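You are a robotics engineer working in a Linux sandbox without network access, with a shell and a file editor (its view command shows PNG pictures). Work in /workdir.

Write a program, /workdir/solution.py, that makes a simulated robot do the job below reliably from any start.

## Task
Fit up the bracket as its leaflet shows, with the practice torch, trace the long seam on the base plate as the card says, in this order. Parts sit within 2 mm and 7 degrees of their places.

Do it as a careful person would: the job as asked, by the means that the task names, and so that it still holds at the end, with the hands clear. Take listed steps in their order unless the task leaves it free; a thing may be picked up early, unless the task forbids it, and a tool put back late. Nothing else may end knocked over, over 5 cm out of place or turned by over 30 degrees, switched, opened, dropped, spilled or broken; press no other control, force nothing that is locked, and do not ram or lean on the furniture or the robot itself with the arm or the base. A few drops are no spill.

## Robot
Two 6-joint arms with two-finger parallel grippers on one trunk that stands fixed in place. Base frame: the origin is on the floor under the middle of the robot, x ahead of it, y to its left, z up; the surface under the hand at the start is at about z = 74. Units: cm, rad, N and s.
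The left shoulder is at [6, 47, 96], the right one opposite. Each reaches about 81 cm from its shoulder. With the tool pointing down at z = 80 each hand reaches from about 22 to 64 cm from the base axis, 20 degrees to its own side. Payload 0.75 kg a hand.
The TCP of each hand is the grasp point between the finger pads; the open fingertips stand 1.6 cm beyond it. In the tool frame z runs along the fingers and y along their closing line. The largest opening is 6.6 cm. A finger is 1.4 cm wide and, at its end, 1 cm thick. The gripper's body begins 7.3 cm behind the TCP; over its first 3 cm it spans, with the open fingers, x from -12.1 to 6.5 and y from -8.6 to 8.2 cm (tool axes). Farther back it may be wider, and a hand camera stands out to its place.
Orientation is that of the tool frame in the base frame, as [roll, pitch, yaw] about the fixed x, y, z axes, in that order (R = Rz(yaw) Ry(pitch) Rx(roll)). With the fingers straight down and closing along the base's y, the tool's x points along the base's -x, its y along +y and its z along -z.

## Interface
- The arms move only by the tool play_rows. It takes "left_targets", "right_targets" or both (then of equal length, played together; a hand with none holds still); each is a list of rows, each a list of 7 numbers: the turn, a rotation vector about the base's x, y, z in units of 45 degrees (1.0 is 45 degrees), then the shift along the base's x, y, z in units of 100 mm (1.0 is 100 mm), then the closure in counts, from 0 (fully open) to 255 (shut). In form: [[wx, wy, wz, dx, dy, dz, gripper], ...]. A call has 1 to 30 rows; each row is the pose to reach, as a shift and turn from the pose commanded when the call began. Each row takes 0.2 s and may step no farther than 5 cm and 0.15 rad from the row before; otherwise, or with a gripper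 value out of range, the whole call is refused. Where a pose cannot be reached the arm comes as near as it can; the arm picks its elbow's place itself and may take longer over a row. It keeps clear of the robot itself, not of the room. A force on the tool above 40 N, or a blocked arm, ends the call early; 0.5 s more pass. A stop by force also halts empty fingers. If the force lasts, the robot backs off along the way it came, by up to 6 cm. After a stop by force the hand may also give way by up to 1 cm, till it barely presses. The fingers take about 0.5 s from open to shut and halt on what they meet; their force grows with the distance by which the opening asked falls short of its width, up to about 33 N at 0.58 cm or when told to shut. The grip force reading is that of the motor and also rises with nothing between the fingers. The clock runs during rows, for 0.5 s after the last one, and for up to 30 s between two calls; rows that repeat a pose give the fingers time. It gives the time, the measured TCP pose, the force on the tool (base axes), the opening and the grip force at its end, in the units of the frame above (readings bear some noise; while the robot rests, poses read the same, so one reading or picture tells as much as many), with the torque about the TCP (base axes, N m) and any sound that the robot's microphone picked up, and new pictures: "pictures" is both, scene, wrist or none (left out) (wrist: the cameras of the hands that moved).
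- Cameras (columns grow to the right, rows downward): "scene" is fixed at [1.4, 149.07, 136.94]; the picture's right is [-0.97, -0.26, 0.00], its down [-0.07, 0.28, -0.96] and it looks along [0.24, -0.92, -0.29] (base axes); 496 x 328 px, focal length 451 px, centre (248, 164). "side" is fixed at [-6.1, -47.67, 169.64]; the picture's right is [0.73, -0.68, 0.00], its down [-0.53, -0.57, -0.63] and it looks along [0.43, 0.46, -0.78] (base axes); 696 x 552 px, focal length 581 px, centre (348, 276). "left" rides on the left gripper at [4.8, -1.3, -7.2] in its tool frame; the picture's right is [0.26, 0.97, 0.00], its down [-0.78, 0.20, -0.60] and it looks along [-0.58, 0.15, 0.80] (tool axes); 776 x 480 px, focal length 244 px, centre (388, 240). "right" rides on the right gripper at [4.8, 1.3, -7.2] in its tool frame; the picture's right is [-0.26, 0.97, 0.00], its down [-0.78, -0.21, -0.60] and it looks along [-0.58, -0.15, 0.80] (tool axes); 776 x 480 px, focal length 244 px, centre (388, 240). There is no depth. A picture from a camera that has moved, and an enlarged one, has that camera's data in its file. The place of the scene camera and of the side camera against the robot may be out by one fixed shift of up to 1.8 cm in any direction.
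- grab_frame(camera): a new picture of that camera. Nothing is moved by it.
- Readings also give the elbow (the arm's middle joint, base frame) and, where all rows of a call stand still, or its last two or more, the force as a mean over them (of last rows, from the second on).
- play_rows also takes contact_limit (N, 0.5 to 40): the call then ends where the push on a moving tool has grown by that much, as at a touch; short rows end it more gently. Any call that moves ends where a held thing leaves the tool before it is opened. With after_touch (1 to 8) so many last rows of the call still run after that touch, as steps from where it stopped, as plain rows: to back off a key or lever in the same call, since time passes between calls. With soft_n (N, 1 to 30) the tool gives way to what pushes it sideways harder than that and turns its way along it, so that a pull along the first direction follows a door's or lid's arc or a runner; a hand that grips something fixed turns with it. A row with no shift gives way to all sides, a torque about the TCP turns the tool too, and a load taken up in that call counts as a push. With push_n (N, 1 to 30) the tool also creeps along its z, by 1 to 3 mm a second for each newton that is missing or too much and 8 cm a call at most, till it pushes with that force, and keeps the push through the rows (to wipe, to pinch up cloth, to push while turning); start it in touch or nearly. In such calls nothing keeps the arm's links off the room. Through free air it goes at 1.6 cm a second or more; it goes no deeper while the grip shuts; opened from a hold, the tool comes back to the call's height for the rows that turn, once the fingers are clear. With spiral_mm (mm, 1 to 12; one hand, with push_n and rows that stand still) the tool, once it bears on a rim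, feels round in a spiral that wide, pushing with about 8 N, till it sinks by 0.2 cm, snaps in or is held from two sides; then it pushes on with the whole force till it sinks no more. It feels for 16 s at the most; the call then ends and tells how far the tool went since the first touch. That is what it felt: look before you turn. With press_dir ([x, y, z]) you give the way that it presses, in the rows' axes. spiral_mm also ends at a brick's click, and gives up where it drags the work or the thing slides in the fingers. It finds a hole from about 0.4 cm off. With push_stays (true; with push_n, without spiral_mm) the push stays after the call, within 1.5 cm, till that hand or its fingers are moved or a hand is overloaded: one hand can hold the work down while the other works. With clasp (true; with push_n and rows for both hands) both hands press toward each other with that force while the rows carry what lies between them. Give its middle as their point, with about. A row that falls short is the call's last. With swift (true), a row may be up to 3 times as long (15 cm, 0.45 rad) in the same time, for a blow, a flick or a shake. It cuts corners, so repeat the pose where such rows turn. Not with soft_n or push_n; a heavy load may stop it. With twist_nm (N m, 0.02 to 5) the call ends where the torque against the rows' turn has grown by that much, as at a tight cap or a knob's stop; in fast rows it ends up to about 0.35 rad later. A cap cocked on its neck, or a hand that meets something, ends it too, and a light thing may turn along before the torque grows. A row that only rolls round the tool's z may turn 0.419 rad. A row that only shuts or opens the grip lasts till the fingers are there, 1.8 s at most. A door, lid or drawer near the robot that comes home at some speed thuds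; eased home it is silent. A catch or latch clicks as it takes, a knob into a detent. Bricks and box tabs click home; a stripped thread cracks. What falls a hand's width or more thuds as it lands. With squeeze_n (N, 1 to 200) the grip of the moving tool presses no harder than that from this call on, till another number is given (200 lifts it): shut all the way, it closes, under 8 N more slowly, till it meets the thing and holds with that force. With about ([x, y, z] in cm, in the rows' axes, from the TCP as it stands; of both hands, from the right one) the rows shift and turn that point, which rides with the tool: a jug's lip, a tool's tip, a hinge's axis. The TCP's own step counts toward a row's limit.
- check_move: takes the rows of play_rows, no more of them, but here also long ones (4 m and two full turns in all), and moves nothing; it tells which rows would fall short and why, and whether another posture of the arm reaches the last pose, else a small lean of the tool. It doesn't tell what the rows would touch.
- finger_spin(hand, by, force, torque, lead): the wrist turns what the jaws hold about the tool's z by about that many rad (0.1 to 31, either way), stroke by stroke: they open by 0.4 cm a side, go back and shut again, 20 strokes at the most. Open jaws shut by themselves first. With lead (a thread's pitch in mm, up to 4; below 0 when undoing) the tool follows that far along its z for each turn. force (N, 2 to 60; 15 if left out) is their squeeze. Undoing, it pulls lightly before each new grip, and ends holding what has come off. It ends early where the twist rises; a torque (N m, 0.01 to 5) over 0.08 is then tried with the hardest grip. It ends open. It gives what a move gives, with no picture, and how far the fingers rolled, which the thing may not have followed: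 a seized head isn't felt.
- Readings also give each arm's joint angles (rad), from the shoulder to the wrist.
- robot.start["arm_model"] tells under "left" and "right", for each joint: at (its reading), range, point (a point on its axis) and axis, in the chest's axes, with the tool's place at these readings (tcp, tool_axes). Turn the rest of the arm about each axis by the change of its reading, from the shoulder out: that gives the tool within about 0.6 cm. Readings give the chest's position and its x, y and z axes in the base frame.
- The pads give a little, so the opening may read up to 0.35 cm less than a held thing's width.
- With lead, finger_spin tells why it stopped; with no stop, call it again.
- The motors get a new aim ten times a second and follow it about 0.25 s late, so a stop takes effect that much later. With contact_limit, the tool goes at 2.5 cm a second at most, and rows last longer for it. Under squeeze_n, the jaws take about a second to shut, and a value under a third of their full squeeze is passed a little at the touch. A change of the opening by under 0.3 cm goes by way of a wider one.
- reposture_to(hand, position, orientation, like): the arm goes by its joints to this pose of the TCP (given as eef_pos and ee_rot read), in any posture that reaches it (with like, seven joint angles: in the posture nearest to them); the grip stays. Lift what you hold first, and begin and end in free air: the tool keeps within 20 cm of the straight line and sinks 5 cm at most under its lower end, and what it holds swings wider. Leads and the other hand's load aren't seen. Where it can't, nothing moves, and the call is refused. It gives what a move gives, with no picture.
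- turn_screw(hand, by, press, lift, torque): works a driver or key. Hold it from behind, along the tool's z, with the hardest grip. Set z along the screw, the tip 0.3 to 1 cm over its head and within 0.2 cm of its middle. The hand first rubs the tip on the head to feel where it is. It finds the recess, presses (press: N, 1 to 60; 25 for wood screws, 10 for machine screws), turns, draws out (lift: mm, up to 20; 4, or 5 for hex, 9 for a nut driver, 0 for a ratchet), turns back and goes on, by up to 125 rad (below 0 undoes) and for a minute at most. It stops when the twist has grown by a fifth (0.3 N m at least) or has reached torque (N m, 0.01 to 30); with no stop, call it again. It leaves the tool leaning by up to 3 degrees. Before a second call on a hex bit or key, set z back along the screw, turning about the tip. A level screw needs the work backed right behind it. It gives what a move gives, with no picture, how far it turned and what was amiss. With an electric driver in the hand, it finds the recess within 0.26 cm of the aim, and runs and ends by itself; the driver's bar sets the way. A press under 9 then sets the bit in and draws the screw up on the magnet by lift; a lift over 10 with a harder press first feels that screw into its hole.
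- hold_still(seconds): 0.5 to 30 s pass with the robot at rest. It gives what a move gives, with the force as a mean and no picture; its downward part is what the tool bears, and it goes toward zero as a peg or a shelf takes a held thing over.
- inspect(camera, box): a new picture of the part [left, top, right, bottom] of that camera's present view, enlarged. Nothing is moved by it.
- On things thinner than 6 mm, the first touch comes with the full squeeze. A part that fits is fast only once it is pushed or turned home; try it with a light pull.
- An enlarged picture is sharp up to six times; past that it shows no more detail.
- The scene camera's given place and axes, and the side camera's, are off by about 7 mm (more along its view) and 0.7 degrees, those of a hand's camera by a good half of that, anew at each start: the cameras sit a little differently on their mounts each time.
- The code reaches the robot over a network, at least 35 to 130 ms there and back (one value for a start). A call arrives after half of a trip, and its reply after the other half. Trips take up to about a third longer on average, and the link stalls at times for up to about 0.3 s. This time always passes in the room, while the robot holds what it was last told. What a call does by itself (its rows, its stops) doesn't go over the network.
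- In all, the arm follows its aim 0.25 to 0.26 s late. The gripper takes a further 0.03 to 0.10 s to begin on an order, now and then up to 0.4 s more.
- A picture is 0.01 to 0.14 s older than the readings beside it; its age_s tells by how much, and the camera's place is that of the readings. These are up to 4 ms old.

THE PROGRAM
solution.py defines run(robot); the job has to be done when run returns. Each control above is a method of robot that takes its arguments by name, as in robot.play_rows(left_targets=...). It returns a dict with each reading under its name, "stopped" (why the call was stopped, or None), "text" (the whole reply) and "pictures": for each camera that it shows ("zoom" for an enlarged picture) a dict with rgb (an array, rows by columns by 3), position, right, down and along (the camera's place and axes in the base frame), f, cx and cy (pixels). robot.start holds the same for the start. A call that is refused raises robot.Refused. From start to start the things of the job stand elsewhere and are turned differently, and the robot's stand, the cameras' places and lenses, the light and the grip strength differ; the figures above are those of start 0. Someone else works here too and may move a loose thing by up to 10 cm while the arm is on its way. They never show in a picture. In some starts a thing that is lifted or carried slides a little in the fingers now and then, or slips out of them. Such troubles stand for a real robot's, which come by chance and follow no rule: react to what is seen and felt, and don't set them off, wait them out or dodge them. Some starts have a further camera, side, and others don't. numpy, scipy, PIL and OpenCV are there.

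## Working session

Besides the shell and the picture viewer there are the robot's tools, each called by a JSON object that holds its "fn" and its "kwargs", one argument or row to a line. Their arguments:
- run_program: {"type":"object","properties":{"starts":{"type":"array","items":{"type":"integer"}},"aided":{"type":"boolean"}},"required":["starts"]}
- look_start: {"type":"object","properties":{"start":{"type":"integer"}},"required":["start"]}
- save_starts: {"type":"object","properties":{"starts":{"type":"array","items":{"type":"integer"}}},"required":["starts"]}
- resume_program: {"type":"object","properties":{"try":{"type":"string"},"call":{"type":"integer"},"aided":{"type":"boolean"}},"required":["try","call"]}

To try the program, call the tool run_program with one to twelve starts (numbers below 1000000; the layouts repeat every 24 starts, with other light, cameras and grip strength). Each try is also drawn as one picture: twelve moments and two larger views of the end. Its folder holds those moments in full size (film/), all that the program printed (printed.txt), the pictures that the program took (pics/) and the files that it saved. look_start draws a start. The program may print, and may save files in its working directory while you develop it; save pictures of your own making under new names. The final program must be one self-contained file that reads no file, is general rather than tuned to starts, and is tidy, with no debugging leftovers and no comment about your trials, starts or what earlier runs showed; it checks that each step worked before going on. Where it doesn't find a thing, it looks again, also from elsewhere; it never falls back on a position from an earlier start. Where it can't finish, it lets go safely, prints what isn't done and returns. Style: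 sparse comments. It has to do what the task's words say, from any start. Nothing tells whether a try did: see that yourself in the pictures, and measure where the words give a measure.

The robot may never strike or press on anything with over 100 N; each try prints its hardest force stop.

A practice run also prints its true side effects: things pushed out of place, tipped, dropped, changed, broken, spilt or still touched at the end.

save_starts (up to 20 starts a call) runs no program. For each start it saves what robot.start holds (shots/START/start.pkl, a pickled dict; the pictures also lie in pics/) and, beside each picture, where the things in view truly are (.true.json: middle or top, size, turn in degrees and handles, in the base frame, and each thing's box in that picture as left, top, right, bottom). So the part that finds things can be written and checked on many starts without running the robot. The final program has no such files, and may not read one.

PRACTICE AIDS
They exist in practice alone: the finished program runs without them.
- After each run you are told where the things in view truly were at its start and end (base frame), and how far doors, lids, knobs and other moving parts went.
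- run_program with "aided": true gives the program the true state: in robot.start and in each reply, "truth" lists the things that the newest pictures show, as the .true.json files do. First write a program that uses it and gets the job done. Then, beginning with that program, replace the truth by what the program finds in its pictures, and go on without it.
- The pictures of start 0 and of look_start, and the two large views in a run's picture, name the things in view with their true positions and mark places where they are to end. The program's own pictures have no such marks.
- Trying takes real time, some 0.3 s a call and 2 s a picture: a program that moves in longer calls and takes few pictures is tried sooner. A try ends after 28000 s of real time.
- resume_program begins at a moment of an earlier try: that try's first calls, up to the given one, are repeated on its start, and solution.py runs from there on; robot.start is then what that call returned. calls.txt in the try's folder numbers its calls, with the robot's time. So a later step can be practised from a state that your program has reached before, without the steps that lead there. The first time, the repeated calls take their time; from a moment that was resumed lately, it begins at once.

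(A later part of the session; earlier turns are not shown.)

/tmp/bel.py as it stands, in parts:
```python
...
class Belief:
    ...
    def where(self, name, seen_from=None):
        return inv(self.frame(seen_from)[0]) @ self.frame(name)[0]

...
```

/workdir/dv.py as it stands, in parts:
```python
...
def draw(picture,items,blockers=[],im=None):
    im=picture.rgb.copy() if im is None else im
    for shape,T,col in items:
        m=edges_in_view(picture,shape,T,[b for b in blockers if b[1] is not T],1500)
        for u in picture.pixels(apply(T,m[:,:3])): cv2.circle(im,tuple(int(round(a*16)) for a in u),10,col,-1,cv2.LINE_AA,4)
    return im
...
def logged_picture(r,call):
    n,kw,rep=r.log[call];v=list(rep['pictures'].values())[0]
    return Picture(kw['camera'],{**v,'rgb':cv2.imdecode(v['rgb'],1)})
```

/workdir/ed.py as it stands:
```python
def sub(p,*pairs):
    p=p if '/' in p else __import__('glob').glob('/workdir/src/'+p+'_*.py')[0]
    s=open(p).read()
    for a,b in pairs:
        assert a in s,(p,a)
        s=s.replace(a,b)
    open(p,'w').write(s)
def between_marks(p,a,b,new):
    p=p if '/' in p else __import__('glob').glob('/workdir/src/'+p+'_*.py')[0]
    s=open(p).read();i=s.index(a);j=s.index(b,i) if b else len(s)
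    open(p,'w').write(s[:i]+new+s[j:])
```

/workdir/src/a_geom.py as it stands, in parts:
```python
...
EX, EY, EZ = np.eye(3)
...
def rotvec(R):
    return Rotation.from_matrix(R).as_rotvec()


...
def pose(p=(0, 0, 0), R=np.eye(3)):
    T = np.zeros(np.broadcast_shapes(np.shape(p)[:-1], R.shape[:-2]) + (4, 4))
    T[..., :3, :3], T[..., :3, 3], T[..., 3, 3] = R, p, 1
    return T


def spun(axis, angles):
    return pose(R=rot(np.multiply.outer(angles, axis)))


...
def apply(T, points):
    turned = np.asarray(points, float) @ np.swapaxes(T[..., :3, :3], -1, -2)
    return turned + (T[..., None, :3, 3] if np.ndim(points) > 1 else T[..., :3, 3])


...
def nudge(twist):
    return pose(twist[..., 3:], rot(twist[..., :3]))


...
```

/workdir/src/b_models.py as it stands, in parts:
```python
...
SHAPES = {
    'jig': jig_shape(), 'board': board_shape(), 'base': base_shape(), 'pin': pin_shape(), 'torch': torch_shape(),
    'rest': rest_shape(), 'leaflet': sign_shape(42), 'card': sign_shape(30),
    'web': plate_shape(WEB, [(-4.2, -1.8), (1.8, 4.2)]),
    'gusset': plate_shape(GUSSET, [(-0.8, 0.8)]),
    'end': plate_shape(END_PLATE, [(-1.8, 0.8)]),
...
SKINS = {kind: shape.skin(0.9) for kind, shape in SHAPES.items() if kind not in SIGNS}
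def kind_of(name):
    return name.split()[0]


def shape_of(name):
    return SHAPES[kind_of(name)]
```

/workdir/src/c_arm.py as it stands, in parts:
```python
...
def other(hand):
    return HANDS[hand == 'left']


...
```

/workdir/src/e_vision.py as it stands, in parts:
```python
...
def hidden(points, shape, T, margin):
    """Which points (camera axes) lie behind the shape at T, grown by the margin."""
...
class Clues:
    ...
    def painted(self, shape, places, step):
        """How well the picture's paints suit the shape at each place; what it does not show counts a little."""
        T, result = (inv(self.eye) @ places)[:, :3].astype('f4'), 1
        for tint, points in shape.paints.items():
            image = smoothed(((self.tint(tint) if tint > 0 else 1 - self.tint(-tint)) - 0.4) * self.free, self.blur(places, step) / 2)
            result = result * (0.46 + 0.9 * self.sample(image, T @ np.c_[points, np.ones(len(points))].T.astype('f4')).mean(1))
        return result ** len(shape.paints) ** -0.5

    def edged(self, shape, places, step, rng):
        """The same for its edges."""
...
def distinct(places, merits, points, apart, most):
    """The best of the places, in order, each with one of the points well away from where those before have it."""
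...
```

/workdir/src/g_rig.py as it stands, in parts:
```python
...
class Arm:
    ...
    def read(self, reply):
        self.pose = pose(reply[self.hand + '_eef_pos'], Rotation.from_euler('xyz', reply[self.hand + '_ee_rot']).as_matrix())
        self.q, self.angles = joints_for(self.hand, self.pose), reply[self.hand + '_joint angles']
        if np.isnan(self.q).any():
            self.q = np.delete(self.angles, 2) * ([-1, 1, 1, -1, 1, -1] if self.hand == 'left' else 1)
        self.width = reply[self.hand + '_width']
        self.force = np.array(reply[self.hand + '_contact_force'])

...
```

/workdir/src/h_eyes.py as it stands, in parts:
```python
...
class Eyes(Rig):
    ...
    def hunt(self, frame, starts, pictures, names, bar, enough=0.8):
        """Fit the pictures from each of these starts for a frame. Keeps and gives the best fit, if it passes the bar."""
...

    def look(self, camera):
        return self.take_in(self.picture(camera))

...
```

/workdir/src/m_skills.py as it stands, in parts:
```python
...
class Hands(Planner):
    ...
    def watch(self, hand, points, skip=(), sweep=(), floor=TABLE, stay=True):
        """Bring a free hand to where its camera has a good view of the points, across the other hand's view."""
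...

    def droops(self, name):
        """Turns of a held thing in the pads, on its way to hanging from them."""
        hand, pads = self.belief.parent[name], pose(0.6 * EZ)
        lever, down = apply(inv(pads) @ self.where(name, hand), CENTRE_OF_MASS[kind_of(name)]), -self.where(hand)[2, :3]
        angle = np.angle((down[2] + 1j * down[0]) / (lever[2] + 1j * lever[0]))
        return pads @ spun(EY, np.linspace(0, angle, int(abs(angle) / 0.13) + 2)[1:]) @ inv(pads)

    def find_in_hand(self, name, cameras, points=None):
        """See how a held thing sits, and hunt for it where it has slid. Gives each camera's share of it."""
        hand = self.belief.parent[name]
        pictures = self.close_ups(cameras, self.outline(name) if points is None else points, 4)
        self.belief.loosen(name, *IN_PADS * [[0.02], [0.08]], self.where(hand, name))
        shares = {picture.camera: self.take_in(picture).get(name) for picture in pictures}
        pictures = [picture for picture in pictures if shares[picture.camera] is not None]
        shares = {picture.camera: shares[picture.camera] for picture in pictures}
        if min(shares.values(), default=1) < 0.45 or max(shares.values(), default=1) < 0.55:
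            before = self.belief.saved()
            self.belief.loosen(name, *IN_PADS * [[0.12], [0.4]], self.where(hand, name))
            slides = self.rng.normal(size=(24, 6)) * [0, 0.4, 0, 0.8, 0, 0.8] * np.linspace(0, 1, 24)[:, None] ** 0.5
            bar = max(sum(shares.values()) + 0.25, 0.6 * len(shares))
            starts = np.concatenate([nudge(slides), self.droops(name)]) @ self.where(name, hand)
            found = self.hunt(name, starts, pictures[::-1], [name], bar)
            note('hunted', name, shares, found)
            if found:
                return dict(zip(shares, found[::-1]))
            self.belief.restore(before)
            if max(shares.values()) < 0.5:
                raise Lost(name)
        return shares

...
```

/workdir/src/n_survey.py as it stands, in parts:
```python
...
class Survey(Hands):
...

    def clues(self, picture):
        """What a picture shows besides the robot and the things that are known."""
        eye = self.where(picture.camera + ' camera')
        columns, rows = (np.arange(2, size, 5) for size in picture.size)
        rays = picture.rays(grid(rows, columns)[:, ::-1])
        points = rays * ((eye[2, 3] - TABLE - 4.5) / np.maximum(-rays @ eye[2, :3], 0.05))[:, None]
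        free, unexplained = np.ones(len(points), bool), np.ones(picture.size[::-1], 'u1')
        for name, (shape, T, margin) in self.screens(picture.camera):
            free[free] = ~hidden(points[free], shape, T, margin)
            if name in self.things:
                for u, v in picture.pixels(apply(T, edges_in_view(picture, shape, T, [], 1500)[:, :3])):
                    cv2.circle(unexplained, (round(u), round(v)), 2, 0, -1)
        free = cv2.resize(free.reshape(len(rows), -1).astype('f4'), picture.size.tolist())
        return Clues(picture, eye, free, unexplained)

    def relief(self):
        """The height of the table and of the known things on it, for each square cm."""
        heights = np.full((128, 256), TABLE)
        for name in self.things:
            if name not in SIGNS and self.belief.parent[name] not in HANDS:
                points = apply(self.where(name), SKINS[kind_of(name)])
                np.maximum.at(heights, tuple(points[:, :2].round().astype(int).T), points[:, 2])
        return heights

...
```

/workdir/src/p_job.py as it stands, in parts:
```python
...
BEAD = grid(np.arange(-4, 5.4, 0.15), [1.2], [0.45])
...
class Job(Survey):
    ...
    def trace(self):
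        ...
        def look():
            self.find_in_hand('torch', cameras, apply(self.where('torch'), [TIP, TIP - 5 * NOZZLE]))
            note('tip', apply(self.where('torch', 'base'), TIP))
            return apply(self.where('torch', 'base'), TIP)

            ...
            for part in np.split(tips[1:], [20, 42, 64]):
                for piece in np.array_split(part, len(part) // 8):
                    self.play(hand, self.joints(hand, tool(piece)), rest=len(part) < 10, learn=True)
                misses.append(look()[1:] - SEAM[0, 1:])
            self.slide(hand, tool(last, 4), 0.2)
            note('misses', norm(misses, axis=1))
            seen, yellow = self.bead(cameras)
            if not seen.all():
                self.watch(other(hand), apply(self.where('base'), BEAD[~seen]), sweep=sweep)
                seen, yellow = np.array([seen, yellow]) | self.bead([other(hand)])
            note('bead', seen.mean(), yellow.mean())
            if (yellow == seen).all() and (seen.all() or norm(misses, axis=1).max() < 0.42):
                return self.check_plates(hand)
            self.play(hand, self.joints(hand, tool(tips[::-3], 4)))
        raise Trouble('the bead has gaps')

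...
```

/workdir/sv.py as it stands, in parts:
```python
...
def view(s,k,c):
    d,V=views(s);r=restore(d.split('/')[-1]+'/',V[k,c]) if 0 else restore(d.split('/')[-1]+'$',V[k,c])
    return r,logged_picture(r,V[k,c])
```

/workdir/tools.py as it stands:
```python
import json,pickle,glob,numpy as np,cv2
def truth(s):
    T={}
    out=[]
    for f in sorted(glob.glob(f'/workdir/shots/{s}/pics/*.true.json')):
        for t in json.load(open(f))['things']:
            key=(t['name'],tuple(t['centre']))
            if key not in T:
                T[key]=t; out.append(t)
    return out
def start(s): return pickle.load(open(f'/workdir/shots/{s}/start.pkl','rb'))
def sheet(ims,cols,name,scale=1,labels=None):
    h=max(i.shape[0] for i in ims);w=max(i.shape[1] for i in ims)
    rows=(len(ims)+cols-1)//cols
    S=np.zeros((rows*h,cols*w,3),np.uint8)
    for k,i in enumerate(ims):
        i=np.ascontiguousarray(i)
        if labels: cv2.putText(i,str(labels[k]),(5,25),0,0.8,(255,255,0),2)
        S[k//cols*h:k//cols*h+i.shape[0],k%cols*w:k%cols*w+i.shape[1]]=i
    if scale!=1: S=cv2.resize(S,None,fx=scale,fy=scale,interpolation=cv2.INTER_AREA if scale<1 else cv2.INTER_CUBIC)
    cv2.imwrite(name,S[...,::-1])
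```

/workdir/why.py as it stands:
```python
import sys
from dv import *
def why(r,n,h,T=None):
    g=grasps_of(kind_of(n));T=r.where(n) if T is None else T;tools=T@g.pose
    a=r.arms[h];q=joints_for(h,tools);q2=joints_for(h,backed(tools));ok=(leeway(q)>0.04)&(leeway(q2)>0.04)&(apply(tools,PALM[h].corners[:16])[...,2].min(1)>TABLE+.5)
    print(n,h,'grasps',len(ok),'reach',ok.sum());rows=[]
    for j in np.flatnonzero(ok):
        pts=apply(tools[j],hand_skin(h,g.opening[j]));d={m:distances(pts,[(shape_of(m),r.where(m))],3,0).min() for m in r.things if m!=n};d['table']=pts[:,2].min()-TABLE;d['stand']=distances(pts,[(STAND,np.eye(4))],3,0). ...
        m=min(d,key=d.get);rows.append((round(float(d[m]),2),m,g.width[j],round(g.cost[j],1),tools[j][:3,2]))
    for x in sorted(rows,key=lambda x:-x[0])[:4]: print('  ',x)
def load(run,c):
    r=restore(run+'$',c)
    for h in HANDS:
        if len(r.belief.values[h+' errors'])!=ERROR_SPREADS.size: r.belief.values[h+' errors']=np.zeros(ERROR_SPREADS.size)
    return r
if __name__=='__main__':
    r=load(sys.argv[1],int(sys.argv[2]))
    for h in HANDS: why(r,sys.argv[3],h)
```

View /tmp/a.png

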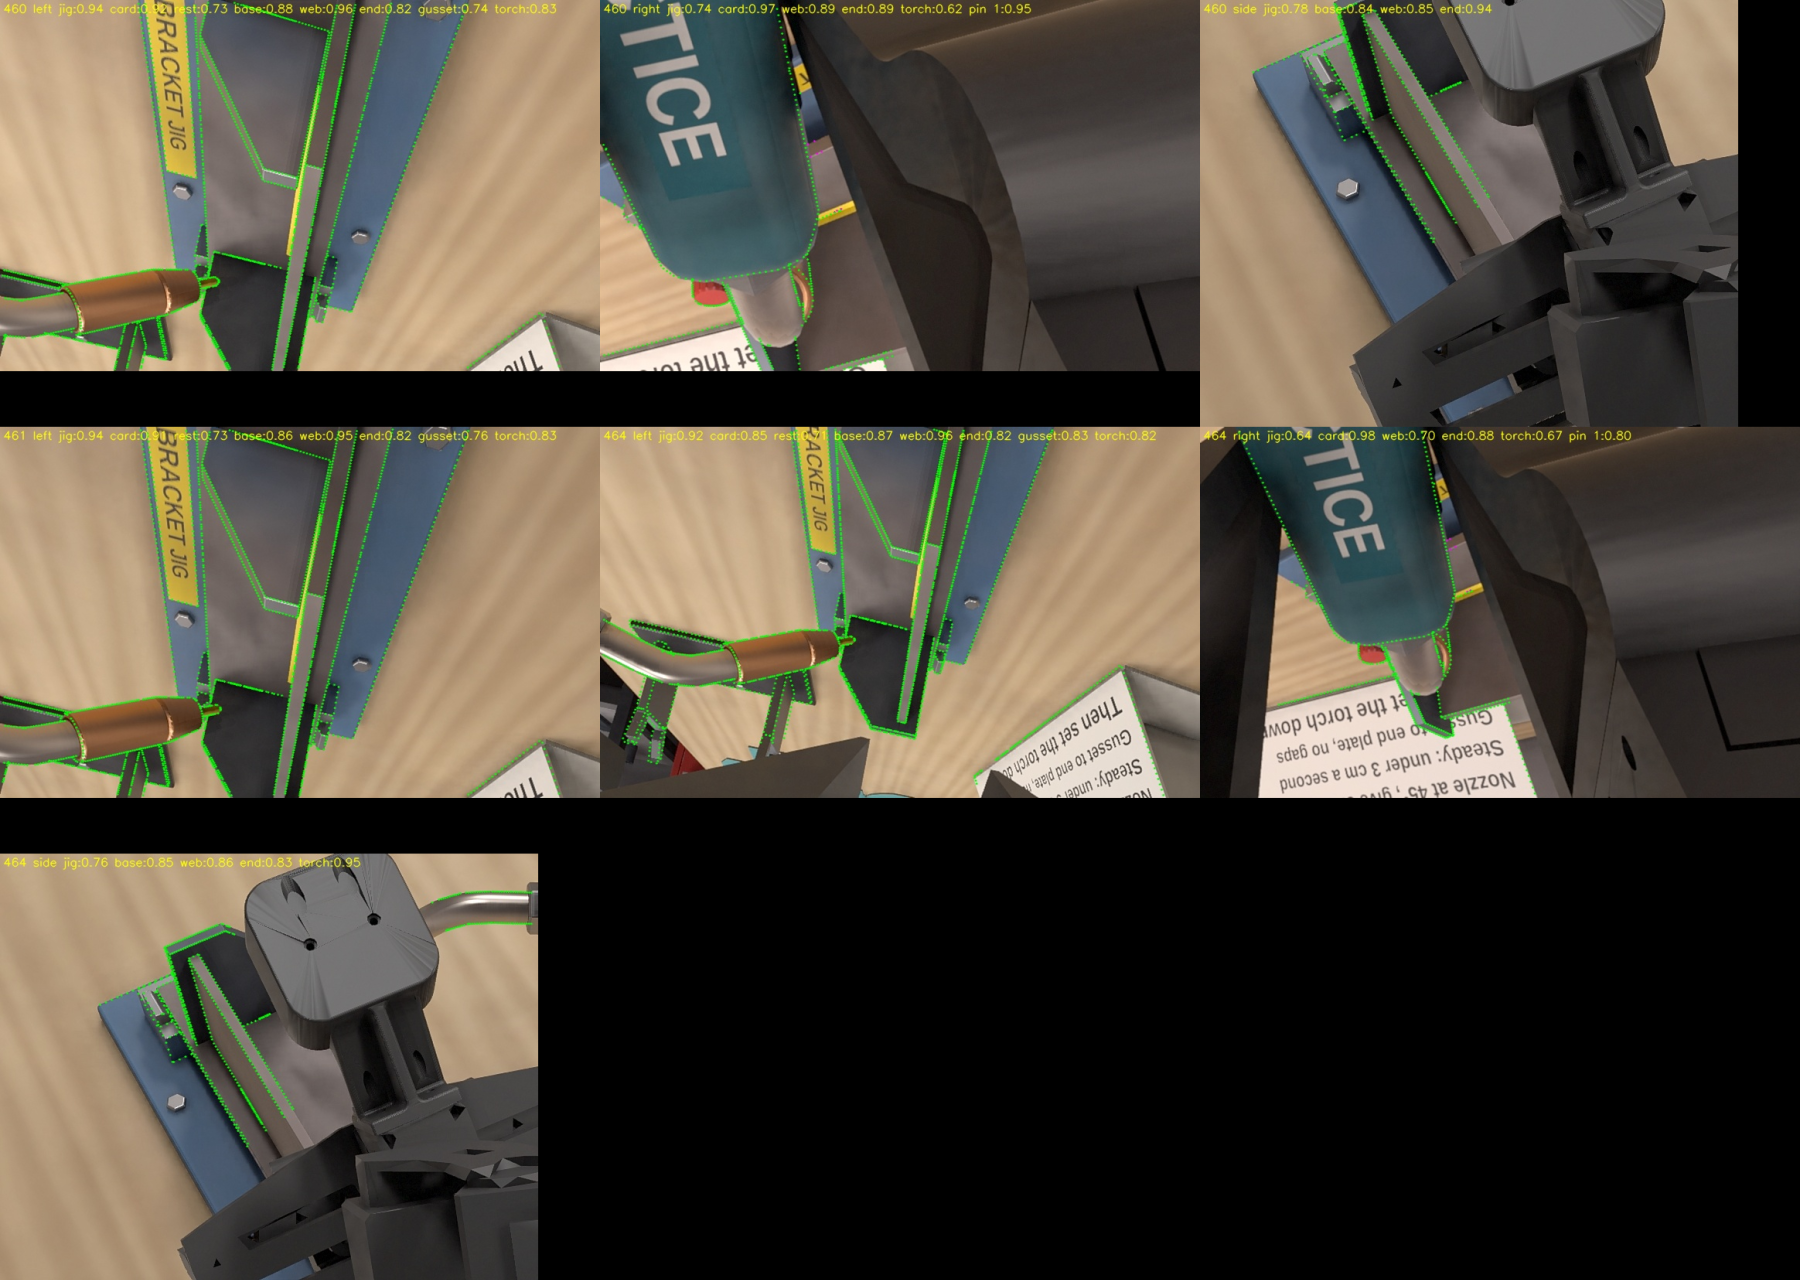

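```bash
cd /workdir && cat src/e_vision.py | sed -n 1,175p; cat > /tmp/t.py <<'E'
import sys; sys.path.insert(0,"/workdir")
from why import *
import dv,time
dv.note=lambda *a:print(*a)
r=load('033_start97',65)
for c in (59,64,65): print(c,r.log[c][0],r.log[c][1],[t for t in r.log[c][2].get('truth',[]) if 'base' in str(t.get('name'))])
P=[logged_picture(r,64),logged_picture(r,65)]
T=r.where('base','left');print(T,r.where('left'))
D=r.droops('base');print([rotvec(d[:3,:3])[1] for d in D])
ims=[]
for p in P:
    im=(255*(p.rgb/255)**.7).astype('u1')
    for d,col in zip(D[::3],[(255,0,0),(0,255,0),(0,0,255),(255,255,0),(0,255,255)]):
        im=draw(p,[(SHAPES['base'],r.where('left',p.camera+' camera')@d@T,col)],im=im)
    ims.append(im)
sheet(ims,2,'/tmp/a.png',1)
E
python3 /tmp/t.py
```

```text
# ---------------------------------------------------------------- pictures

def ramp(x, lo, hi):
    return np.clip((x - lo) / (hi - lo), 0, 1)


def tint_of(rgb, tint):
    """How much each pixel looks like that paint, from 0 to 1."""
    r, g, b = np.moveaxis(np.log(rgb + 4.0), -1, 0)
    if tint == RED:
        return ramp(r - 2 * g + b, 0.2, 0.6) * ramp(r - g, 0.25, 0.5) * ramp(r, 3.2, 3.6)
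    if tint == BLUE:
        return ramp(b - r, 0.05, 0.45) * ramp(b - g, 0.04, 0.16)
    if tint == TEAL:
        return ramp(g - r, 0.05, 0.45) * ramp(b - g, 0.25, 0.12)
    if tint == COPPER:
        return ramp(r - g, 0.38, 0.6) * ramp(g - b, 0.2, 0.4)
    if tint == YELLOW:
        return ramp(g - b, 0.65, 1.1) * ramp(r - g, 0.5, 0.35)
    if tint == STEEL:
        return ramp(r - b, 0.48, 0.36) * ramp(r - b, -0.3, -0.2) * ramp(r - g, -0.2, -0.1)
    if tint == BLACK:
        return ramp(g, 4.7, 4.3) * ramp(abs(r - b), 0.4, 0.25)
    return ramp(r - b, 0.48, 0.34) * ramp(r - b, -0.05, 0.05) * ramp(g, 4.1, 4.5)


class Picture:
    def __init__(self, camera, data):
        self.camera, self.rgb, self.f = camera, data['rgb'], data['f']
        self.centre = np.array([data['cx'], data['cy']]) - 0.5
        self.size = np.array(self.rgb.shape[1::-1])
        axes = np.array([data['right'], data['down'], data['along']], float).T
        self.given = pose(data['position'], Rotation.from_matrix(axes).as_matrix())
        self.blurs = {}

    def blurred(self, scale):
        if scale not in self.blurs:
            self.blurs[scale] = cv2.GaussianBlur(self.rgb.astype('f4'), (0, 0), 0.6 * scale)
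        return self.blurs[scale]

    def pixels(self, points):
        return points[..., :2] / np.maximum(points[..., 2:], 1e-3) * self.f + self.centre

    def rays(self, pixels):
        return np.concatenate([(pixels - self.centre) / self.f, np.ones(np.shape(pixels)[:-1] + (1,))], -1)

    def shows(self, points, border=3):
        uv = self.pixels(points)
        return (points[..., 2] > 2) & ((uv > border) & (uv < self.size - border)).all(-1)


def hidden(points, shape, T, margin):
    """Which points (camera axes) lie behind the shape at T, grown by the margin."""
    back = inv(T)
    eye, ends = back[:3, 3], apply(back, points)
    result = np.zeros(len(points), bool)
    for planes in shape.planes:
        start = planes[:, :3] @ eye + planes[:, 3] - margin
        slope = (ends - eye) @ planes[:, :3].T
        t = -start / np.where(abs(slope) < 1e-9, 1e-9, slope)
        enter = np.where(slope < 0, t, 0).max(1)
        result |= np.maximum(enter, 0) < np.where(slope >= 0, t, 1).min(1).clip(max=1)
    return result


def edges_in_view(picture, shape, T, blockers, most=350):
    marks = shape.marks
    view = unit(inv(T)[:3, 3] - marks[:, :3])
    a, b = (marks[:, 6:9] * view).sum(1), (marks[:, 9:12] * view).sum(1)
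    rim = (a > 0) != (b > 0)
    keep = np.where(marks[:, 12] > 0, rim, np.maximum(a, b) > 0.1) & picture.shows(apply(T, marks[:, :3]))
    marks = np.c_[marks, rim][keep]
    length = norm(picture.pixels(apply(T, marks[:, :3] + marks[:, 3:6] * shape.pitch))
                  - picture.pixels(apply(T, marks[:, :3])), axis=1)
    spacing = max(3, length.sum() / most)
    marks = marks[np.diff(np.cumsum(np.r_[spacing / 2, length]) // spacing) > 0]
    for blocker in [(shape, T, -0.015)] + blockers:
        marks = marks[~hidden(apply(T, marks[:, :3]), *blocker)]
    return marks


def project_edges(picture, marks, T):
    """Pixels of edge points, the edges' outward normals, their depths, and how a twist moves them along those."""
    points = apply(T, marks[:, :3])
    uv = picture.pixels(points)
    along = unit(picture.pixels(points + 0.01 * marks[:, 3:6] @ T[:3, :3].T) - uv)
    across = along[:, ::-1] * [1, -1]
    pull = np.c_[across, -(across * points[:, :2]).sum(1) / points[:, 2]] * picture.f / points[:, 2:] @ T[:3, :3]
    side = np.where((pull * (marks[:, 6:9] + marks[:, 9:12])).sum(1) < 0, -1, 1)[:, None]
    return uv, across * side, points[:, 2], np.hstack([np.cross(marks[:, :3], pull), pull]) * side


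def edge_peaks(picture, marks, uv, across, scale, reach):
    """How edge-like the picture is at steps across each edge, and the peaks' exact offsets."""
    steps = np.arange(-reach - 2, reach + 3)
    along = across[:, ::-1] * [1, -1]
    profile = 0
    for k in (-2, -1, 0, 1, 2):
        at = (uv + along * k * (0.4 + 0.6 * scale))[:, None] + steps[:, None] * scale * across[:, None]
        profile = profile + cv2.remap(picture.blurred(scale), at.astype('f4'), None, cv2.INTER_LINEAR,
                                      borderMode=cv2.BORDER_REPLICATE) / 5
    rise = profile[:, 2:] - profile[:, :-2]
    height = norm(rise, axis=-1)
    contrast = norm(rise / (profile[:, 1:-1] + 30), axis=-1)
    strength = contrast ** 2 / (contrast ** 2 + 0.06 ** 2)
    for tint in np.unique(marks[:, 14]):
        rows = (marks[:, 14] == tint) & (marks[:, 15] > 0)
        if tint and rows.any():
            paint = cv2.blur(tint_of(profile[rows], tint), (3, 1))
            paint = np.pad(paint, ((0, 0), (2, 2)), 'edge')
            drop = ramp(paint[:, :-6] - paint[:, 6:], 0, 0.6)
            strength[rows] *= 0.35 + 0.65 * drop if tint in (RED, TEAL, BLUE) else 0.7 + 0.3 * drop
    before, mid, after = height[:, :-2], height[:, 1:-1], height[:, 2:]
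    peak = (mid >= before) & (mid > after)
    exact = (before - after) / np.minimum(2 * (before + after - 2 * mid), -1e-6)
    return strength[:, 1:-1] * peak, (steps[2:-2] + exact * peak) * scale


def spread_of(peaks, width):
    radius = int(2.5 * width) + 1
    padded = np.pad(peaks, ((0, 0), (radius, radius)))
    return np.max([padded[:, radius + k:padded.shape[1] - radius + k] * np.exp(-0.5 * (k / width) ** 2)
                   for k in range(-radius, radius + 1)], 0)


def best_twist(peaks, slopes, mean, cov, rng, count=1200):
    """Annealed search, within the prior, for the twists that lay most edge points on edges."""
    values, vectors = np.linalg.eigh(cov)
    root = vectors * np.sqrt(values.clip(1e-14))
    values, vectors = np.linalg.eigh((slopes @ root).T @ (slopes @ root) / len(slopes))
    values, root = values[-12:].clip(1e-9), root @ vectors[:, -12:]
    gains, offset = (slopes @ root).astype('f4'), (slopes @ mean).astype('f4')
    reach, rows = peaks.shape[1] // 2, np.arange(len(peaks))
    crowd = rng.normal(size=(count * 3, len(values))) * 1.2
    for width in (4, 4, 3, 3, 2.2, 1.6, 1.2, 0.9):
        table = np.pad(spread_of(peaks, width), ((0, 0), (1, 1)), constant_values=0.1)
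        table -= 0.6 * cv2.blur(table, (int(width) * 8 + 9, 1))
        at = np.rint(crowd.astype('f4') @ gains.T + offset).astype(int).clip(-reach - 1, reach + 1) + reach + 1
        score = table[rows, at].mean(1) - 0.004 * (crowd ** 2).sum(1)
        elite = crowd[np.argsort(-score)[:40]]
        jitter = rng.normal(size=(count, len(values))) * np.minimum(0.4, 0.35 * width / np.sqrt(values))
        crowd = np.vstack([elite, elite[rng.integers(40, size=count)] + jitter])
    return mean + root @ elite[0]


def fit(belief, picture, shapes, blockers, rng):
    """Lay the shapes' edges on the picture. Gives the share of each that lies on edges, and the filter's update."""
    eye = picture.camera + ' camera'
    step = np.zeros(len(belief.P))
    window, update, shares = None, None, {}
    for _ in range(7):
        views = {name: belief.relative(name, eye, step) for name in shapes}
        screens = blockers(step)
        seen = {name: edges_in_view(picture, shapes[name], T, [b for n, b in screens if n != name])
                for name, (T, _) in views.items()}
        seen = {name: marks for name, marks in seen.items() if len(marks) >= 10}
        if not seen:
            return {}, None
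        parts = [project_edges(picture, marks, views[name][0]) for name, marks in seen.items()]
        marks, H = np.vstack(list(seen.values())), np.vstack([views[name][1] for name in seen])
        uv, across, depth = (np.concatenate([part[k] for part in parts]) for k in range(3))
        slopes = block_diag(*[part[3] for part in parts])
        counts = [len(m) for m in seen.values()]
        cov = H @ belief.P @ H.T
        if window is None:
            window = 3 * np.percentile(np.sqrt(((slopes @ cov) * slopes).sum(1)), 85) + 3
        scale = int(np.clip(np.ceil(window / 30), 1, 8))
        peaks, offsets = edge_peaks(picture, marks, uv, across, scale, int(min(window / scale, 45)) + 3)
        twist = np.zeros(len(H))
        if window > 5:
            mean = -H @ step
            if update is not None:
                near = slopes.T @ slopes / len(marks) * len(seen) / (window / 3) ** 2
59 grab_frame {'camera': 'left'} [{'name': 'base plate', 'centre': [42.2, 4.5, 79.0], 'size': [22.0, 5.8, 0.6], 'yaw': -87.0, 'tilt': 14, 'foot_top_z': [76.0, 82.0]}]
64 grab_frame {'camera': 'left'} [{'name': 'base plate', 'centre': [40.8, -2.3, 84.0], 'size': [22.0, 5.8, 0.6], 'yaw': -69.0, 'tilt': 58, 'foot_top_z': [74.2, 93.7]}]
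65 grab_frame {'camera': 'right'} [{'name': 'base plate', 'centre': [40.8, -2.3, 84.0], 'size': [22.0, 5.8, 0.6], 'yaw': -69.0, 'tilt': 58, 'foot_top_z': [74.2, 93.7]}]
[[-0.93 -0.   -0.36 -3.62]
 [-0.    1.    0.    0.  ]
 [ 0.36 -0.   -0.93  2.38]
 [ 0.    0.    0.    1.  ]] [[ 0.17  0.98  0.1  39.12]
 [ 0.28  0.05 -0.96 -3.8 ]
 [-0.94  0.19 -0.27 92.78]
 [ 0.    0.    0.    1.  ]]
[np.float64(0.12674890741404382), np.float64(0.25349781482808764), np.float64(0.38024672224213146), np.float64(0.5069956296561753), np.float64(0.633744537070219), np.float64(0.7604934444842628), np.float64(0.8872423518983068), np.float64(1.0139912593123506), np.float64(1.1407401667263943), np.float64(1.267489074140438), np.float64(1.3942379815544823), np.float64(1.5209868889685259), np.float64(1.6477357963825696), np.float64(1.7744847037966138), np.float64(1.9012336112106574), np.float64(2.027982518624701), np.float64(2.154731426038745), np.float64(2.2814803334527887), np.float64(2.4082292408668327)]
```

View /tmp/a.png

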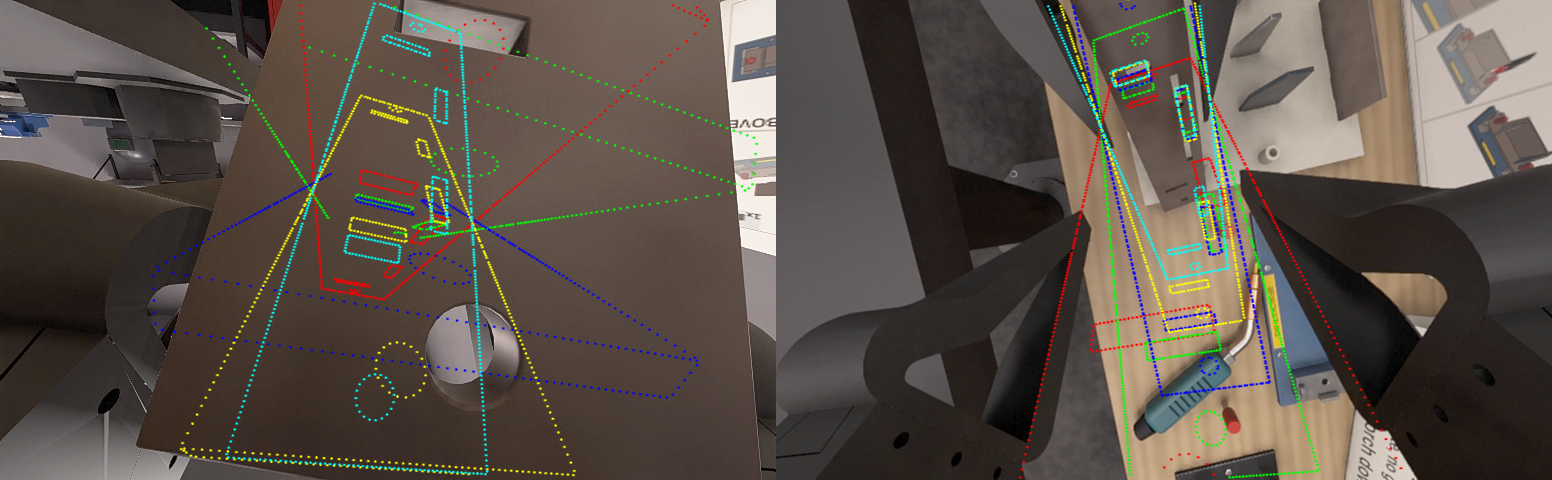

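```bash
cd /workdir && cat src/e_vision.py | sed -n 175,281p; cat src/f_body.py
```

```text
                near = slopes.T @ slopes / len(marks) * len(seen) / (window / 3) ** 2
                mean, cov = twist, np.linalg.solve(np.eye(len(H)) + cov @ near, cov)
            some = slice(None, None, len(marks) // 400 + 1)
            twist = best_twist(peaks[some], slopes[some] / scale, mean, (cov + cov.T) / 2, rng)
        noise = np.hypot(0.4 * scale, marks[:, 13] * picture.f / depth)
        independent = np.repeat([min(0.3, 20 / count) for count in counts], counts)
        rows = np.arange(len(marks))
        for slack in (2.5, 2, 1.5, 1.5):
            width = slack * np.maximum(noise, 0.7 * scale)
            votes = peaks * np.exp(-0.5 * ((offsets - (slopes @ twist)[:, None]) / width[:, None]) ** 2)
            best = votes.argmax(1)
            weight = votes[rows, best] * independent / noise ** 2
            info = slopes.T @ (slopes * weight[:, None])
            total = belief.gain(H, info) @ (slopes.T @ (weight * offsets[rows, best]) + info @ H @ step)
            twist = H @ (total - step)
        step, update = total, (total, H, info)
        shares = {name: (v.mean(), len(v)) for name, v in zip(seen, np.split(votes.max(1), np.cumsum(counts)))}
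        moved = abs(slopes @ twist).mean()
        if window <= 5 and moved < 0.3:
            break
        window = max(4 * scale, 0.25 * moved)
    return shares, update


def smoothed(image, width):
    return cv2.GaussianBlur(image.astype('f4'), (0, 0), width)


class Clues:
    """Maps of a picture's edges and paints, for a quick test of many poses."""

    def __init__(self, picture, eye, free, unexplained):
        light = np.log(picture.blurred(1) + 12)
        slope = (cv2.Sobel(light, -1, 1, 0) + 1j * cv2.Sobel(light, -1, 0, 1)) / 8
        edges = (slope ** 2).sum(-1) / (smoothed((abs(slope) ** 2).sum(-1), 1.5) + 0.03 ** 2) * free * unexplained
        self.picture, self.eye, self.free, self.edges = picture, eye, free, np.dstack([edges.real, edges.imag, free])
        self.tint = functools.cache(lambda tint: tint_of(picture.blurred(1), tint))

    def blur(self, places, step):
        return max(0.5 * step * self.picture.f / norm(places[:, :3, 3].mean(0) - self.eye[:3, 3]), 1.2)

    def sample(self, image, points):
        """Values at points (N, 3, M) in the camera's axes."""
        at = points[:, :2] * (np.float32(self.picture.f) / points[:, 2:].clip(1)) + self.picture.centre.astype('f4')[:, None]
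        return np.concatenate([cv2.remap(image, *np.ascontiguousarray(part.swapaxes(0, 1)), cv2.INTER_LINEAR)
                               for part in np.array_split(at, len(at) // 30000 + 1)])

    def painted(self, shape, places, step):
        """How well the picture's paints suit the shape at each place; what it does not show counts a little."""
        T, result = (inv(self.eye) @ places)[:, :3].astype('f4'), 1
        for tint, points in shape.paints.items():
            image = smoothed(((self.tint(tint) if tint > 0 else 1 - self.tint(-tint)) - 0.4) * self.free, self.blur(places, step) / 2)
            result = result * (0.46 + 0.9 * self.sample(image, T @ np.c_[points, np.ones(len(points))].T.astype('f4')).mean(1))
        return result ** len(shape.paints) ** -0.5

    def edged(self, shape, places, step, rng):
        """The same for its edges."""
        blur, count = self.blur(places, step), int(110 / (1.1 - shape.marks[:, 12].mean()))
        edges = smoothed(self.edges, blur) * np.float32([0.5 + 0.6 * blur, 0.5 + 0.6 * blur, 1])
        marks = shape.marks[((np.arange(count) + rng.uniform(size=count)) * len(shape.marks) / count).astype(int)].astype('f4')
        scores = []
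        for part in np.array_split(inv(self.eye) @ places, len(places) // 500 + 1):
            eyes, R = inv(part)[:, :3, 3].astype('f4'), part[:, :3, :3].reshape(-1, 3).astype('f4')
            a, b = (eyes @ n.T > (n * marks[:, :3]).sum(1) for n in (marks[:, 6:9], marks[:, 9:12]))
            p, d = ((R @ v.T).reshape(len(part), 3, -1) for v in (marks[:, :3], marks[:, 3:6]))
            p += part[:, :3, 3:].astype('f4')
            u, v = (d[:, k] - p[:, k] * d[:, 2] / p[:, 2].clip(1) for k in (0, 1))
            found, length = self.sample(edges, p), np.sqrt(u * u + v * v) + 1e-6
            along = (found[..., 0] * (v * v - u * u) - 2 * found[..., 1] * u * v) / length ** 2 + 0.25 * (1 - found[..., 2])
            length *= (a != b) + 0.4 * (a & b & (marks[:, 12] == 0)).astype('f4')
            scores.append((along.clip(-0.2, 1) * length).sum(1) / (length.sum(1) + 1))
        return np.concatenate(scores)


def distinct(places, merits, points, apart, most):
    """The best of the places, in order, each with one of the points well away from where those before have it."""
    points, chosen, merits = apply(places, points), [], merits.copy()
    while len(chosen) < most and merits.max() > 0:
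        chosen.append(merits.argmax())
        merits[norm(points - points[chosen[-1]], axis=-1).max(1) < apart] = 0
    return np.array(chosen, int)


def search(views, kind, places, step, rng):
    """Climb from the likeliest of many places. Gives unlike poses and their merits, the best first."""
    shape, loose = SHAPES[kind], kind not in FIXTURES
    size = norm(np.ptp(shape.corners, axis=0))
    points = np.array([[0, 0, -2], [0, 0, 2.4]]) if kind == 'pin' else np.eye(3) * size / 2
    jitter = np.array([loose * 1.5 / size, loose * 1.5 / size, 2 / size, 1, 1, loose * (len(views) > 1)]) * step / 2
    if not len(places):
        return np.eye(4)[None], np.zeros(1)
    paint = np.mean([view.painted(shape, places, step) for view in views], 0)
    places = places[np.argsort(-paint)[:min(40000, (paint > 0.6 * paint.max()).sum())]]

    def merits(tries, step):
        return np.mean([view.edged(shape, tries, step, rng) * view.painted(shape, tries, step) for view in views], 0) + 0.2

    merit = merits(places, step)
    for most, shrink in ((150, 1), (100, 0.8), (60, 0.6), (40, 0.45), (30, 0.35), (20, 0.25), (20, 0.2)):
        top = np.argsort(-merit)[:3000]
        places = places[top][distinct(places[top], merit[top], points, step, most)]
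        twists = rng.normal(size=(len(places), 40, 6)) * jitter * shrink * (np.arange(40) > 0)[:, None]
        tries = pose(places[:, None, :3, 3] + twists[..., 3:], rot(twists[..., :3]) @ places[:, None, :3, :3])
        merit = merits(tries.reshape(-1, 4, 4), step * shrink).reshape(tries.shape[:2])
        places, merit = tries[np.arange(len(tries)), merit.argmax(1)], merit.max(1)
    best = distinct(places, merit, points, 2 * step, 20)
    return places[best], merit[best] - 0.2


# ---------------------------------------------------------------- the robot's bulk

def palm_shape(side):
    s = Shape().solid(np.vstack([grid((-3.9, 3.5), (-2.5, 2.5), (-10.5, -7.3)),
                                 grid((-2.4, 2.4), (-8.3, 8.3), (-10.5, -7.3))]), None)
    s.solid(rod([0, 0, -10.5], [0, 0, -22.5], 3.7, count=8), None)
    s.solid(slab([(-12.1, -12.3), (-10.8, -9.8), (-6.3, -11.4), (-3.8, -11.5), (-3.8, -14), (-7.5, -14.4)], 4.6), None)
    return s.solid(grid((3.5, 6.6), (0.2 * side, 2.6 * side), (-10.2, -7.6)), None)


PALM = {'left': palm_shape(-1), 'right': palm_shape(1)}
PALM_SKIN = {hand: np.array([p for p in PALM[hand].skin(1.7) if p[2] > -13] + [p for p in PALM[hand].skin(3.5) if p[2] <= -13])
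             for hand in HANDS}
FINGER_SKIN = np.array([p for p in FINGER_BULK[1].skin(0.7) if p[2] > -1] + [p for p in FINGER_BULK[1].skin(1.3) if p[2] <= -1])
LIMB = Shape().solid(rod([0, 0, -2], [0, 0, 31], 4.6, count=8), None)
FOREARM_SKIN = np.vstack([ring([0, 0, z], EZ, 4.6, 6) for z in range(6, 31, 4)])
STAND = Shape().solid(grid((-24, 18.5), (-61, 61), (70, 83.5)), None)
for _hand in HANDS:
    STAND.solid(rod(SHOULDER[_hand] - 13 * EZ, SHOULDER[_hand] + 4 * EZ, 10, 7, 8), None)
MOST_OPEN = 6.6


def hand_skin(hand, opening):
    finger = FINGER_SKIN + EY * opening / 2
    return np.vstack([finger, finger * [1, -1, 1], PALM_SKIN[hand]])


def hand_bulk(hand, T, opening):
    return [(PALM[hand], T)] + [(FINGER_BULK[k], T @ pose(EY * k * opening / 2)) for k in (-1, 1)]


def limbs(hand, q):
    """Poses of the upper arm and the forearm."""
    _, places, axes = chain(hand, q)
    return [pose(places[..., a, :], tool_axes(places[..., b, :] - places[..., a, :], axes[..., 1, :]))
            for a, b in ((1, 2), (2, 4))]


def distances(points, obstacles, most, floor=TABLE):
    """How far points (..., 3) are from the floor and the obstacles, up to a bound; below 0 inside."""
    flat = points.reshape(-1, 3).astype('f4')
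    result = np.minimum(flat[:, 2] - floor, most)
    for shape, T in obstacles:
        corners = apply(T, shape.corners)
        low, high = corners.min(0) - most, corners.max(0) + most
        near = np.flatnonzero(flat[:, 2] < high[2])
        near = near[((flat[near] > low) & (flat[near] < high)).all(1)]
        if len(near):
            local = apply(inv(T), flat[near]).T
            result[near] = np.min([result[near]] + [(p[:, :3] @ local + p[:, 3:]).max(0) for p in shape.planes], 0)
    return result.reshape(points.shape[:-1])
```

```bash
cd /workdir && cat > /tmp/e1.py <<'E'
import sys; sys.path.insert(0,'/workdir')
from ed import *
s=open('/workdir/src/n_survey.py').read()
clues=s[s.index('    def clues('):s.index('    def relief(')]
sub('n',(clues,''))
clues=clues.replace('def clues(self, picture):','def clues(self, picture, skip=None):').replace("""            free[free] = ~hidden(points[free], shape, T, margin)
            if name in self.things:
""","""            if name != skip:
                free[free] = ~hidden(points[free], shape, T, margin)
            if name != skip and name in self.things:
""")
sub('h',('    def look(self',clues+'    def look(self'))
between_marks('m','    def droops(','    def find_in_hand(','''    def slips(self, name, pictures):
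        """Ways that a held thing may have slid in the pads: a little, or far where the pictures suggest it."""
        hand, kind, count = self.belief.parent[name], kind_of(name), 12000
        T = self.where(name, hand)
        near = nudge(self.rng.normal(size=(24, 6)) * [0, 0.4, 0, 0.8, 0, 0.8] * np.linspace(0, 1, 24)[:, None] ** 0.5) @ T
        pinched = self.rng.choice(apply(T, SKINS[kind]), count) * [1, 0, 1]
        far = pose(0.6 * EZ) @ spun(EY, self.rng.uniform(-np.pi, np.pi, count)) @ pose(-pinched) @ T
        places, views = self.where(hand) @ far, [self.clues(picture, name) for picture in pictures]
        merits = sum(view.edged(SHAPES[kind], places, 0.6, self.rng) * view.painted(SHAPES[kind], places, 0.6) for view in views)
        return np.concatenate([near, far[distinct(far, merits, SHAPES[kind].corners[::3], 1.5, 12)]])

''')
sub('m',("""            slides = self.rng.normal(size=(24, 6)) * [0, 0.4, 0, 0.8, 0, 0.8] * np.linspace(0, 1, 24)[:, None] ** 0.5
""",""),("""            starts = np.concatenate([nudge(slides), self.droops(name)]) @ self.where(name, hand)
            found = self.hunt(name, starts, pictures[::-1], [name], bar)
""","""            found = self.hunt(name, self.slips(name, pictures), pictures[::-1], [name], bar)
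"""))
sub('p',("""                self.watch(other(hand), apply(self.where('base'), BEAD[~seen]), sweep=sweep)""","""                self.watch(other(hand), apply(self.where('base'), BEAD[~seen] + 0.14 * EY), sweep=sweep, stay=False)"""))
E
python3 /tmp/e1.py; cat > /tmp/t.py <<'E'
import sys; sys.path.insert(0,"/workdir")
from why import *
import dv,time
dv.note=lambda *a:print(*a)
for c in (65,92):
    r=load('033_start97',c)
    P=[logged_picture(r,c-1),logged_picture(r,c)]
    t=time.time();S=r.slips('base',P)[24:];print(time.time()-t)
    print((r.where('left')@S)[:,:3,3], [t['centre'] for t in r.log[c][2].get('truth',[]) if 'base' in str(t.get('name'))])
    r.close_ups=lambda *a:P
    T=r.where('base','left');t=time.time()
    try: print(r.find_in_hand('base',['left','right']))
    except Lost: print('lost')
    print(r.where('base')[:3,3],time.time()-t)
E
python3 /tmp/t.py
```

```text
1.184081792831421
[[41.37 -5.85 81.94]
 [41.34 -4.91 81.85]
 [40.6  -5.7  85.77]
 [40.   -5.12 88.67]
 [41.03 -6.1  83.7 ]
 [41.   -4.9  83.54]
 [40.42 -5.31 86.56]
 [40.25 -5.28 87.41]
 [41.03 -5.74 83.63]
 [40.08 -5.02 88.22]
 [41.37 -6.46 82.05]
 [40.51 -5.42 86.15]] [[40.8, -2.3, 84.0]]
hunted base {'left': np.float64(0.056285001889826554), 'right': np.float64(0.373707118147291)} None
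lost
[38.73 -7.1  95.56] 20.936226844787598
0.9943702220916748
[[41.31 -6.   82.29]
 [39.94 -5.32 88.6 ]
 [41.11 -4.95 83.01]
 [41.26 -4.32 82.14]
 [40.39 -4.98 86.4 ]
 [39.85 -5.21 89.01]
 [39.57 -4.97 90.25]
 [40.94 -5.72 83.96]
 [39.83 -4.38 88.89]
 [40.49 -5.67 86.09]
 [41.31 -6.29 82.35]
 [39.48 -4.82 90.64]] [[41.0, -2.2, 84.2]]
hunted base {'left': np.float64(0.08878566946957266), 'right': np.float64(0.22735391089991464)} None
lost
[38.99 -7.69 93.55] 18.0434148311615
```

```bash
cd /workdir && cat > /tmp/e1.py <<'E'
import sys; sys.path.insert(0,'/workdir')
from ed import *
sub('m',("""        far = pose(0.6 * EZ) @ spun(EY""","""        far = pose(self.rng.uniform(-6, 1, (count, 1)) * EZ) @ spun(EY"""),("kind_of(name), 12000","kind_of(name), 30000"))
E
python3 /tmp/e1.py; python3 /tmp/t.py
```

```text
1.7445507049560547
[[40.75 -3.4  84.48]
 [40.82 -2.27 83.85]
 [40.74 -3.63 84.57]
 [40.82 -2.57 83.89]
 [40.5  -3.36 85.68]
 [40.51 -2.65 85.47]
 [40.76 -3.47 84.44]
 [40.51 -4.06 85.83]
 [40.33 -3.53 86.6 ]
 [40.59 -3.07 85.2 ]
 [40.89 -2.14 83.45]
 [41.23 -5.26 82.47]] [[40.8, -2.3, 84.0]]
hunted base {'left': np.float64(0.05360536944351391), 'right': np.float64(0.2728835132736538)} [np.float64(0.9066109304024093), np.float64(0.6970302265496057)]
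{'left': np.float64(0.6970302265496057), 'right': np.float64(0.9066109304024093)}
[40.86 -2.57 83.69] 18.673097610473633
1.6716747283935547
[[40.71 -2.44 84.33]
 [40.49 -2.57 85.4 ]
 [40.44 -2.68 85.64]
 [40.68 -3.54 84.71]
 [40.85 -2.79 83.74]
 [40.33 -3.85 86.41]
 [40.38 -2.78 85.94]
 [40.61 -3.82 85.12]
 [40.54 -1.55 84.94]
 [40.25 -3.66 86.78]
 [40.3  -2.75 86.35]
 [40.43 -4.29 86.05]] [[41.0, -2.2, 84.2]]
hunted base {'left': np.float64(0.07780174010494337), 'right': np.float64(0.23051376963541645)} None
lost
[38.99 -7.69 93.55] 18.60264539718628
```

```bash
cd /workdir && cat > /tmp/e1.py <<'E'
import sys; sys.path.insert(0,'/workdir')
from ed import *
between_marks('m','    def slips(','    def find_in_hand(','''    def far_slides(self, name, pictures, count=30000):
        """Of all ways that a held thing can sit between the fingers, those that the pictures suggest."""
        hand, shape = self.belief.parent[name], shape_of(name)
        pinched = self.rng.choice(apply(self.where(name, hand), SKINS[kind_of(name)]), count) * [1, 0, 1]
        slides = pose(self.rng.uniform(-6, 1, (count, 1)) * EZ) @ spun(EY, self.rng.uniform(-np.pi, np.pi, count)) @ pose(-pinched)
        places, views = self.where(hand) @ slides @ self.where(name, hand), [self.clues(picture, name) for picture in pictures]
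        merits = sum(view.edged(shape, places, 0.6, self.rng) * view.painted(shape, places, 0.6) for view in views)
        return slides[distinct(places, merits, shape.corners[::3], 1.5, 12)]

''')
sub('m',("""            bar = max(sum(shares.values()) + 0.25, 0.6 * len(shares))
            found = self.hunt(name, self.slips(name, pictures), pictures[::-1], [name], bar)
""","""            slides = nudge(self.rng.normal(size=(24, 6)) * [0, 0.4, 0, 0.8, 0, 0.8] * np.linspace(0, 1, 24)[:, None] ** 0.5)
            if len(shares) > 1 and max(shares.values()) < 0.5:
                slides = np.concatenate([slides, self.far_slides(name, pictures)])
            bar = max(sum(shares.values()) + 0.25, 0.6 * len(shares))
            found = self.hunt(name, slides @ self.where(name, hand), pictures[::-1], [name], bar)
"""))
E
python3 /tmp/e1.py; sed -i '/r.slips/d; /print((r.where/d' /tmp/t.py; python3 /tmp/t.py; python3 sm.py 033_start20; grep -E "STEP|TROUBLE|seated|down" runs/033_start20/trace.txt | tail -22 | cut -c1-160
```

```text
hunted base {'left': np.float64(0.05415679684540453), 'right': np.float64(0.3265266720450857)} [np.float64(0.913035748259413), np.float64(0.6963076944447492)]
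{'left': np.float64(0.6963076944447492), 'right': np.float64(0.913035748259413)}
[40.86 -2.56 83.68] 15.781284093856812
hunted base {'left': np.float64(0.08822007810469683), 'right': np.float64(0.22891071433316604)} None
lost
[38.99 -7.69 93.55] 18.372000217437744
start20 missrest |56 base passR slid |137 pin 0 layR snap |207 pin 0 passR layR snap |326 web passL !348 Trouble('the left hand does not make out the web') misstorch |374 web passL slid passR |448 gusset passR |490 gusset passL passR |567 end slid |610 seam slid tip0.37 bead1.0/1.0 cpu573
[56] STEP base
[132] down [-0.04  0.05 -0.05] -0.012177473605203368 [-3.6 -2.3  1.8]
[137] seated [ 0.   -0.   -0.   -0.04  0.05 -0.05]
[137] STEP pin 0
[202] down [ 0.02 -0.02  0.08] 0.09953190903513875 [-3.1  0.5 11. ]
[207] seated [-0.01 -0.02 -0.02  0.06 -0.03  0.07]
[207] STEP pin 0
[321] down [-0.01 -0.    0.09] 0.12062324322370264 [-0.5 -2.8 14.5]
[326] seated [-0.02 -0.    0.    0.03 -0.07  0.09]
[326] STEP web
[348] TROUBLE Trouble('the left hand does not make out the web')
[374] STEP web
[441] down [-0.04  0.08 -0.01] 0.013473005813775606 [-7.6 -3.2  0.1]
[448] seated [ 0.    0.    0.   -0.05  0.    0.  ]
[448] STEP gusset
[490] STEP gusset
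[560] down [-0.05  0.1   0.04] 0.05233036818987122 [ 0.2 -0.5  6. ]
[567] seated [-0.   -0.01 -0.01  0.12  0.04  0.01]
[567] STEP end
[603] down [-0.05  0.02  0.01] 0.01025892720753325 [-2.4 -2.2  5.9]
[610] seated [-0.01 -0.    0.    0.05 -0.01 -0.01]
[610] STEP seam
```

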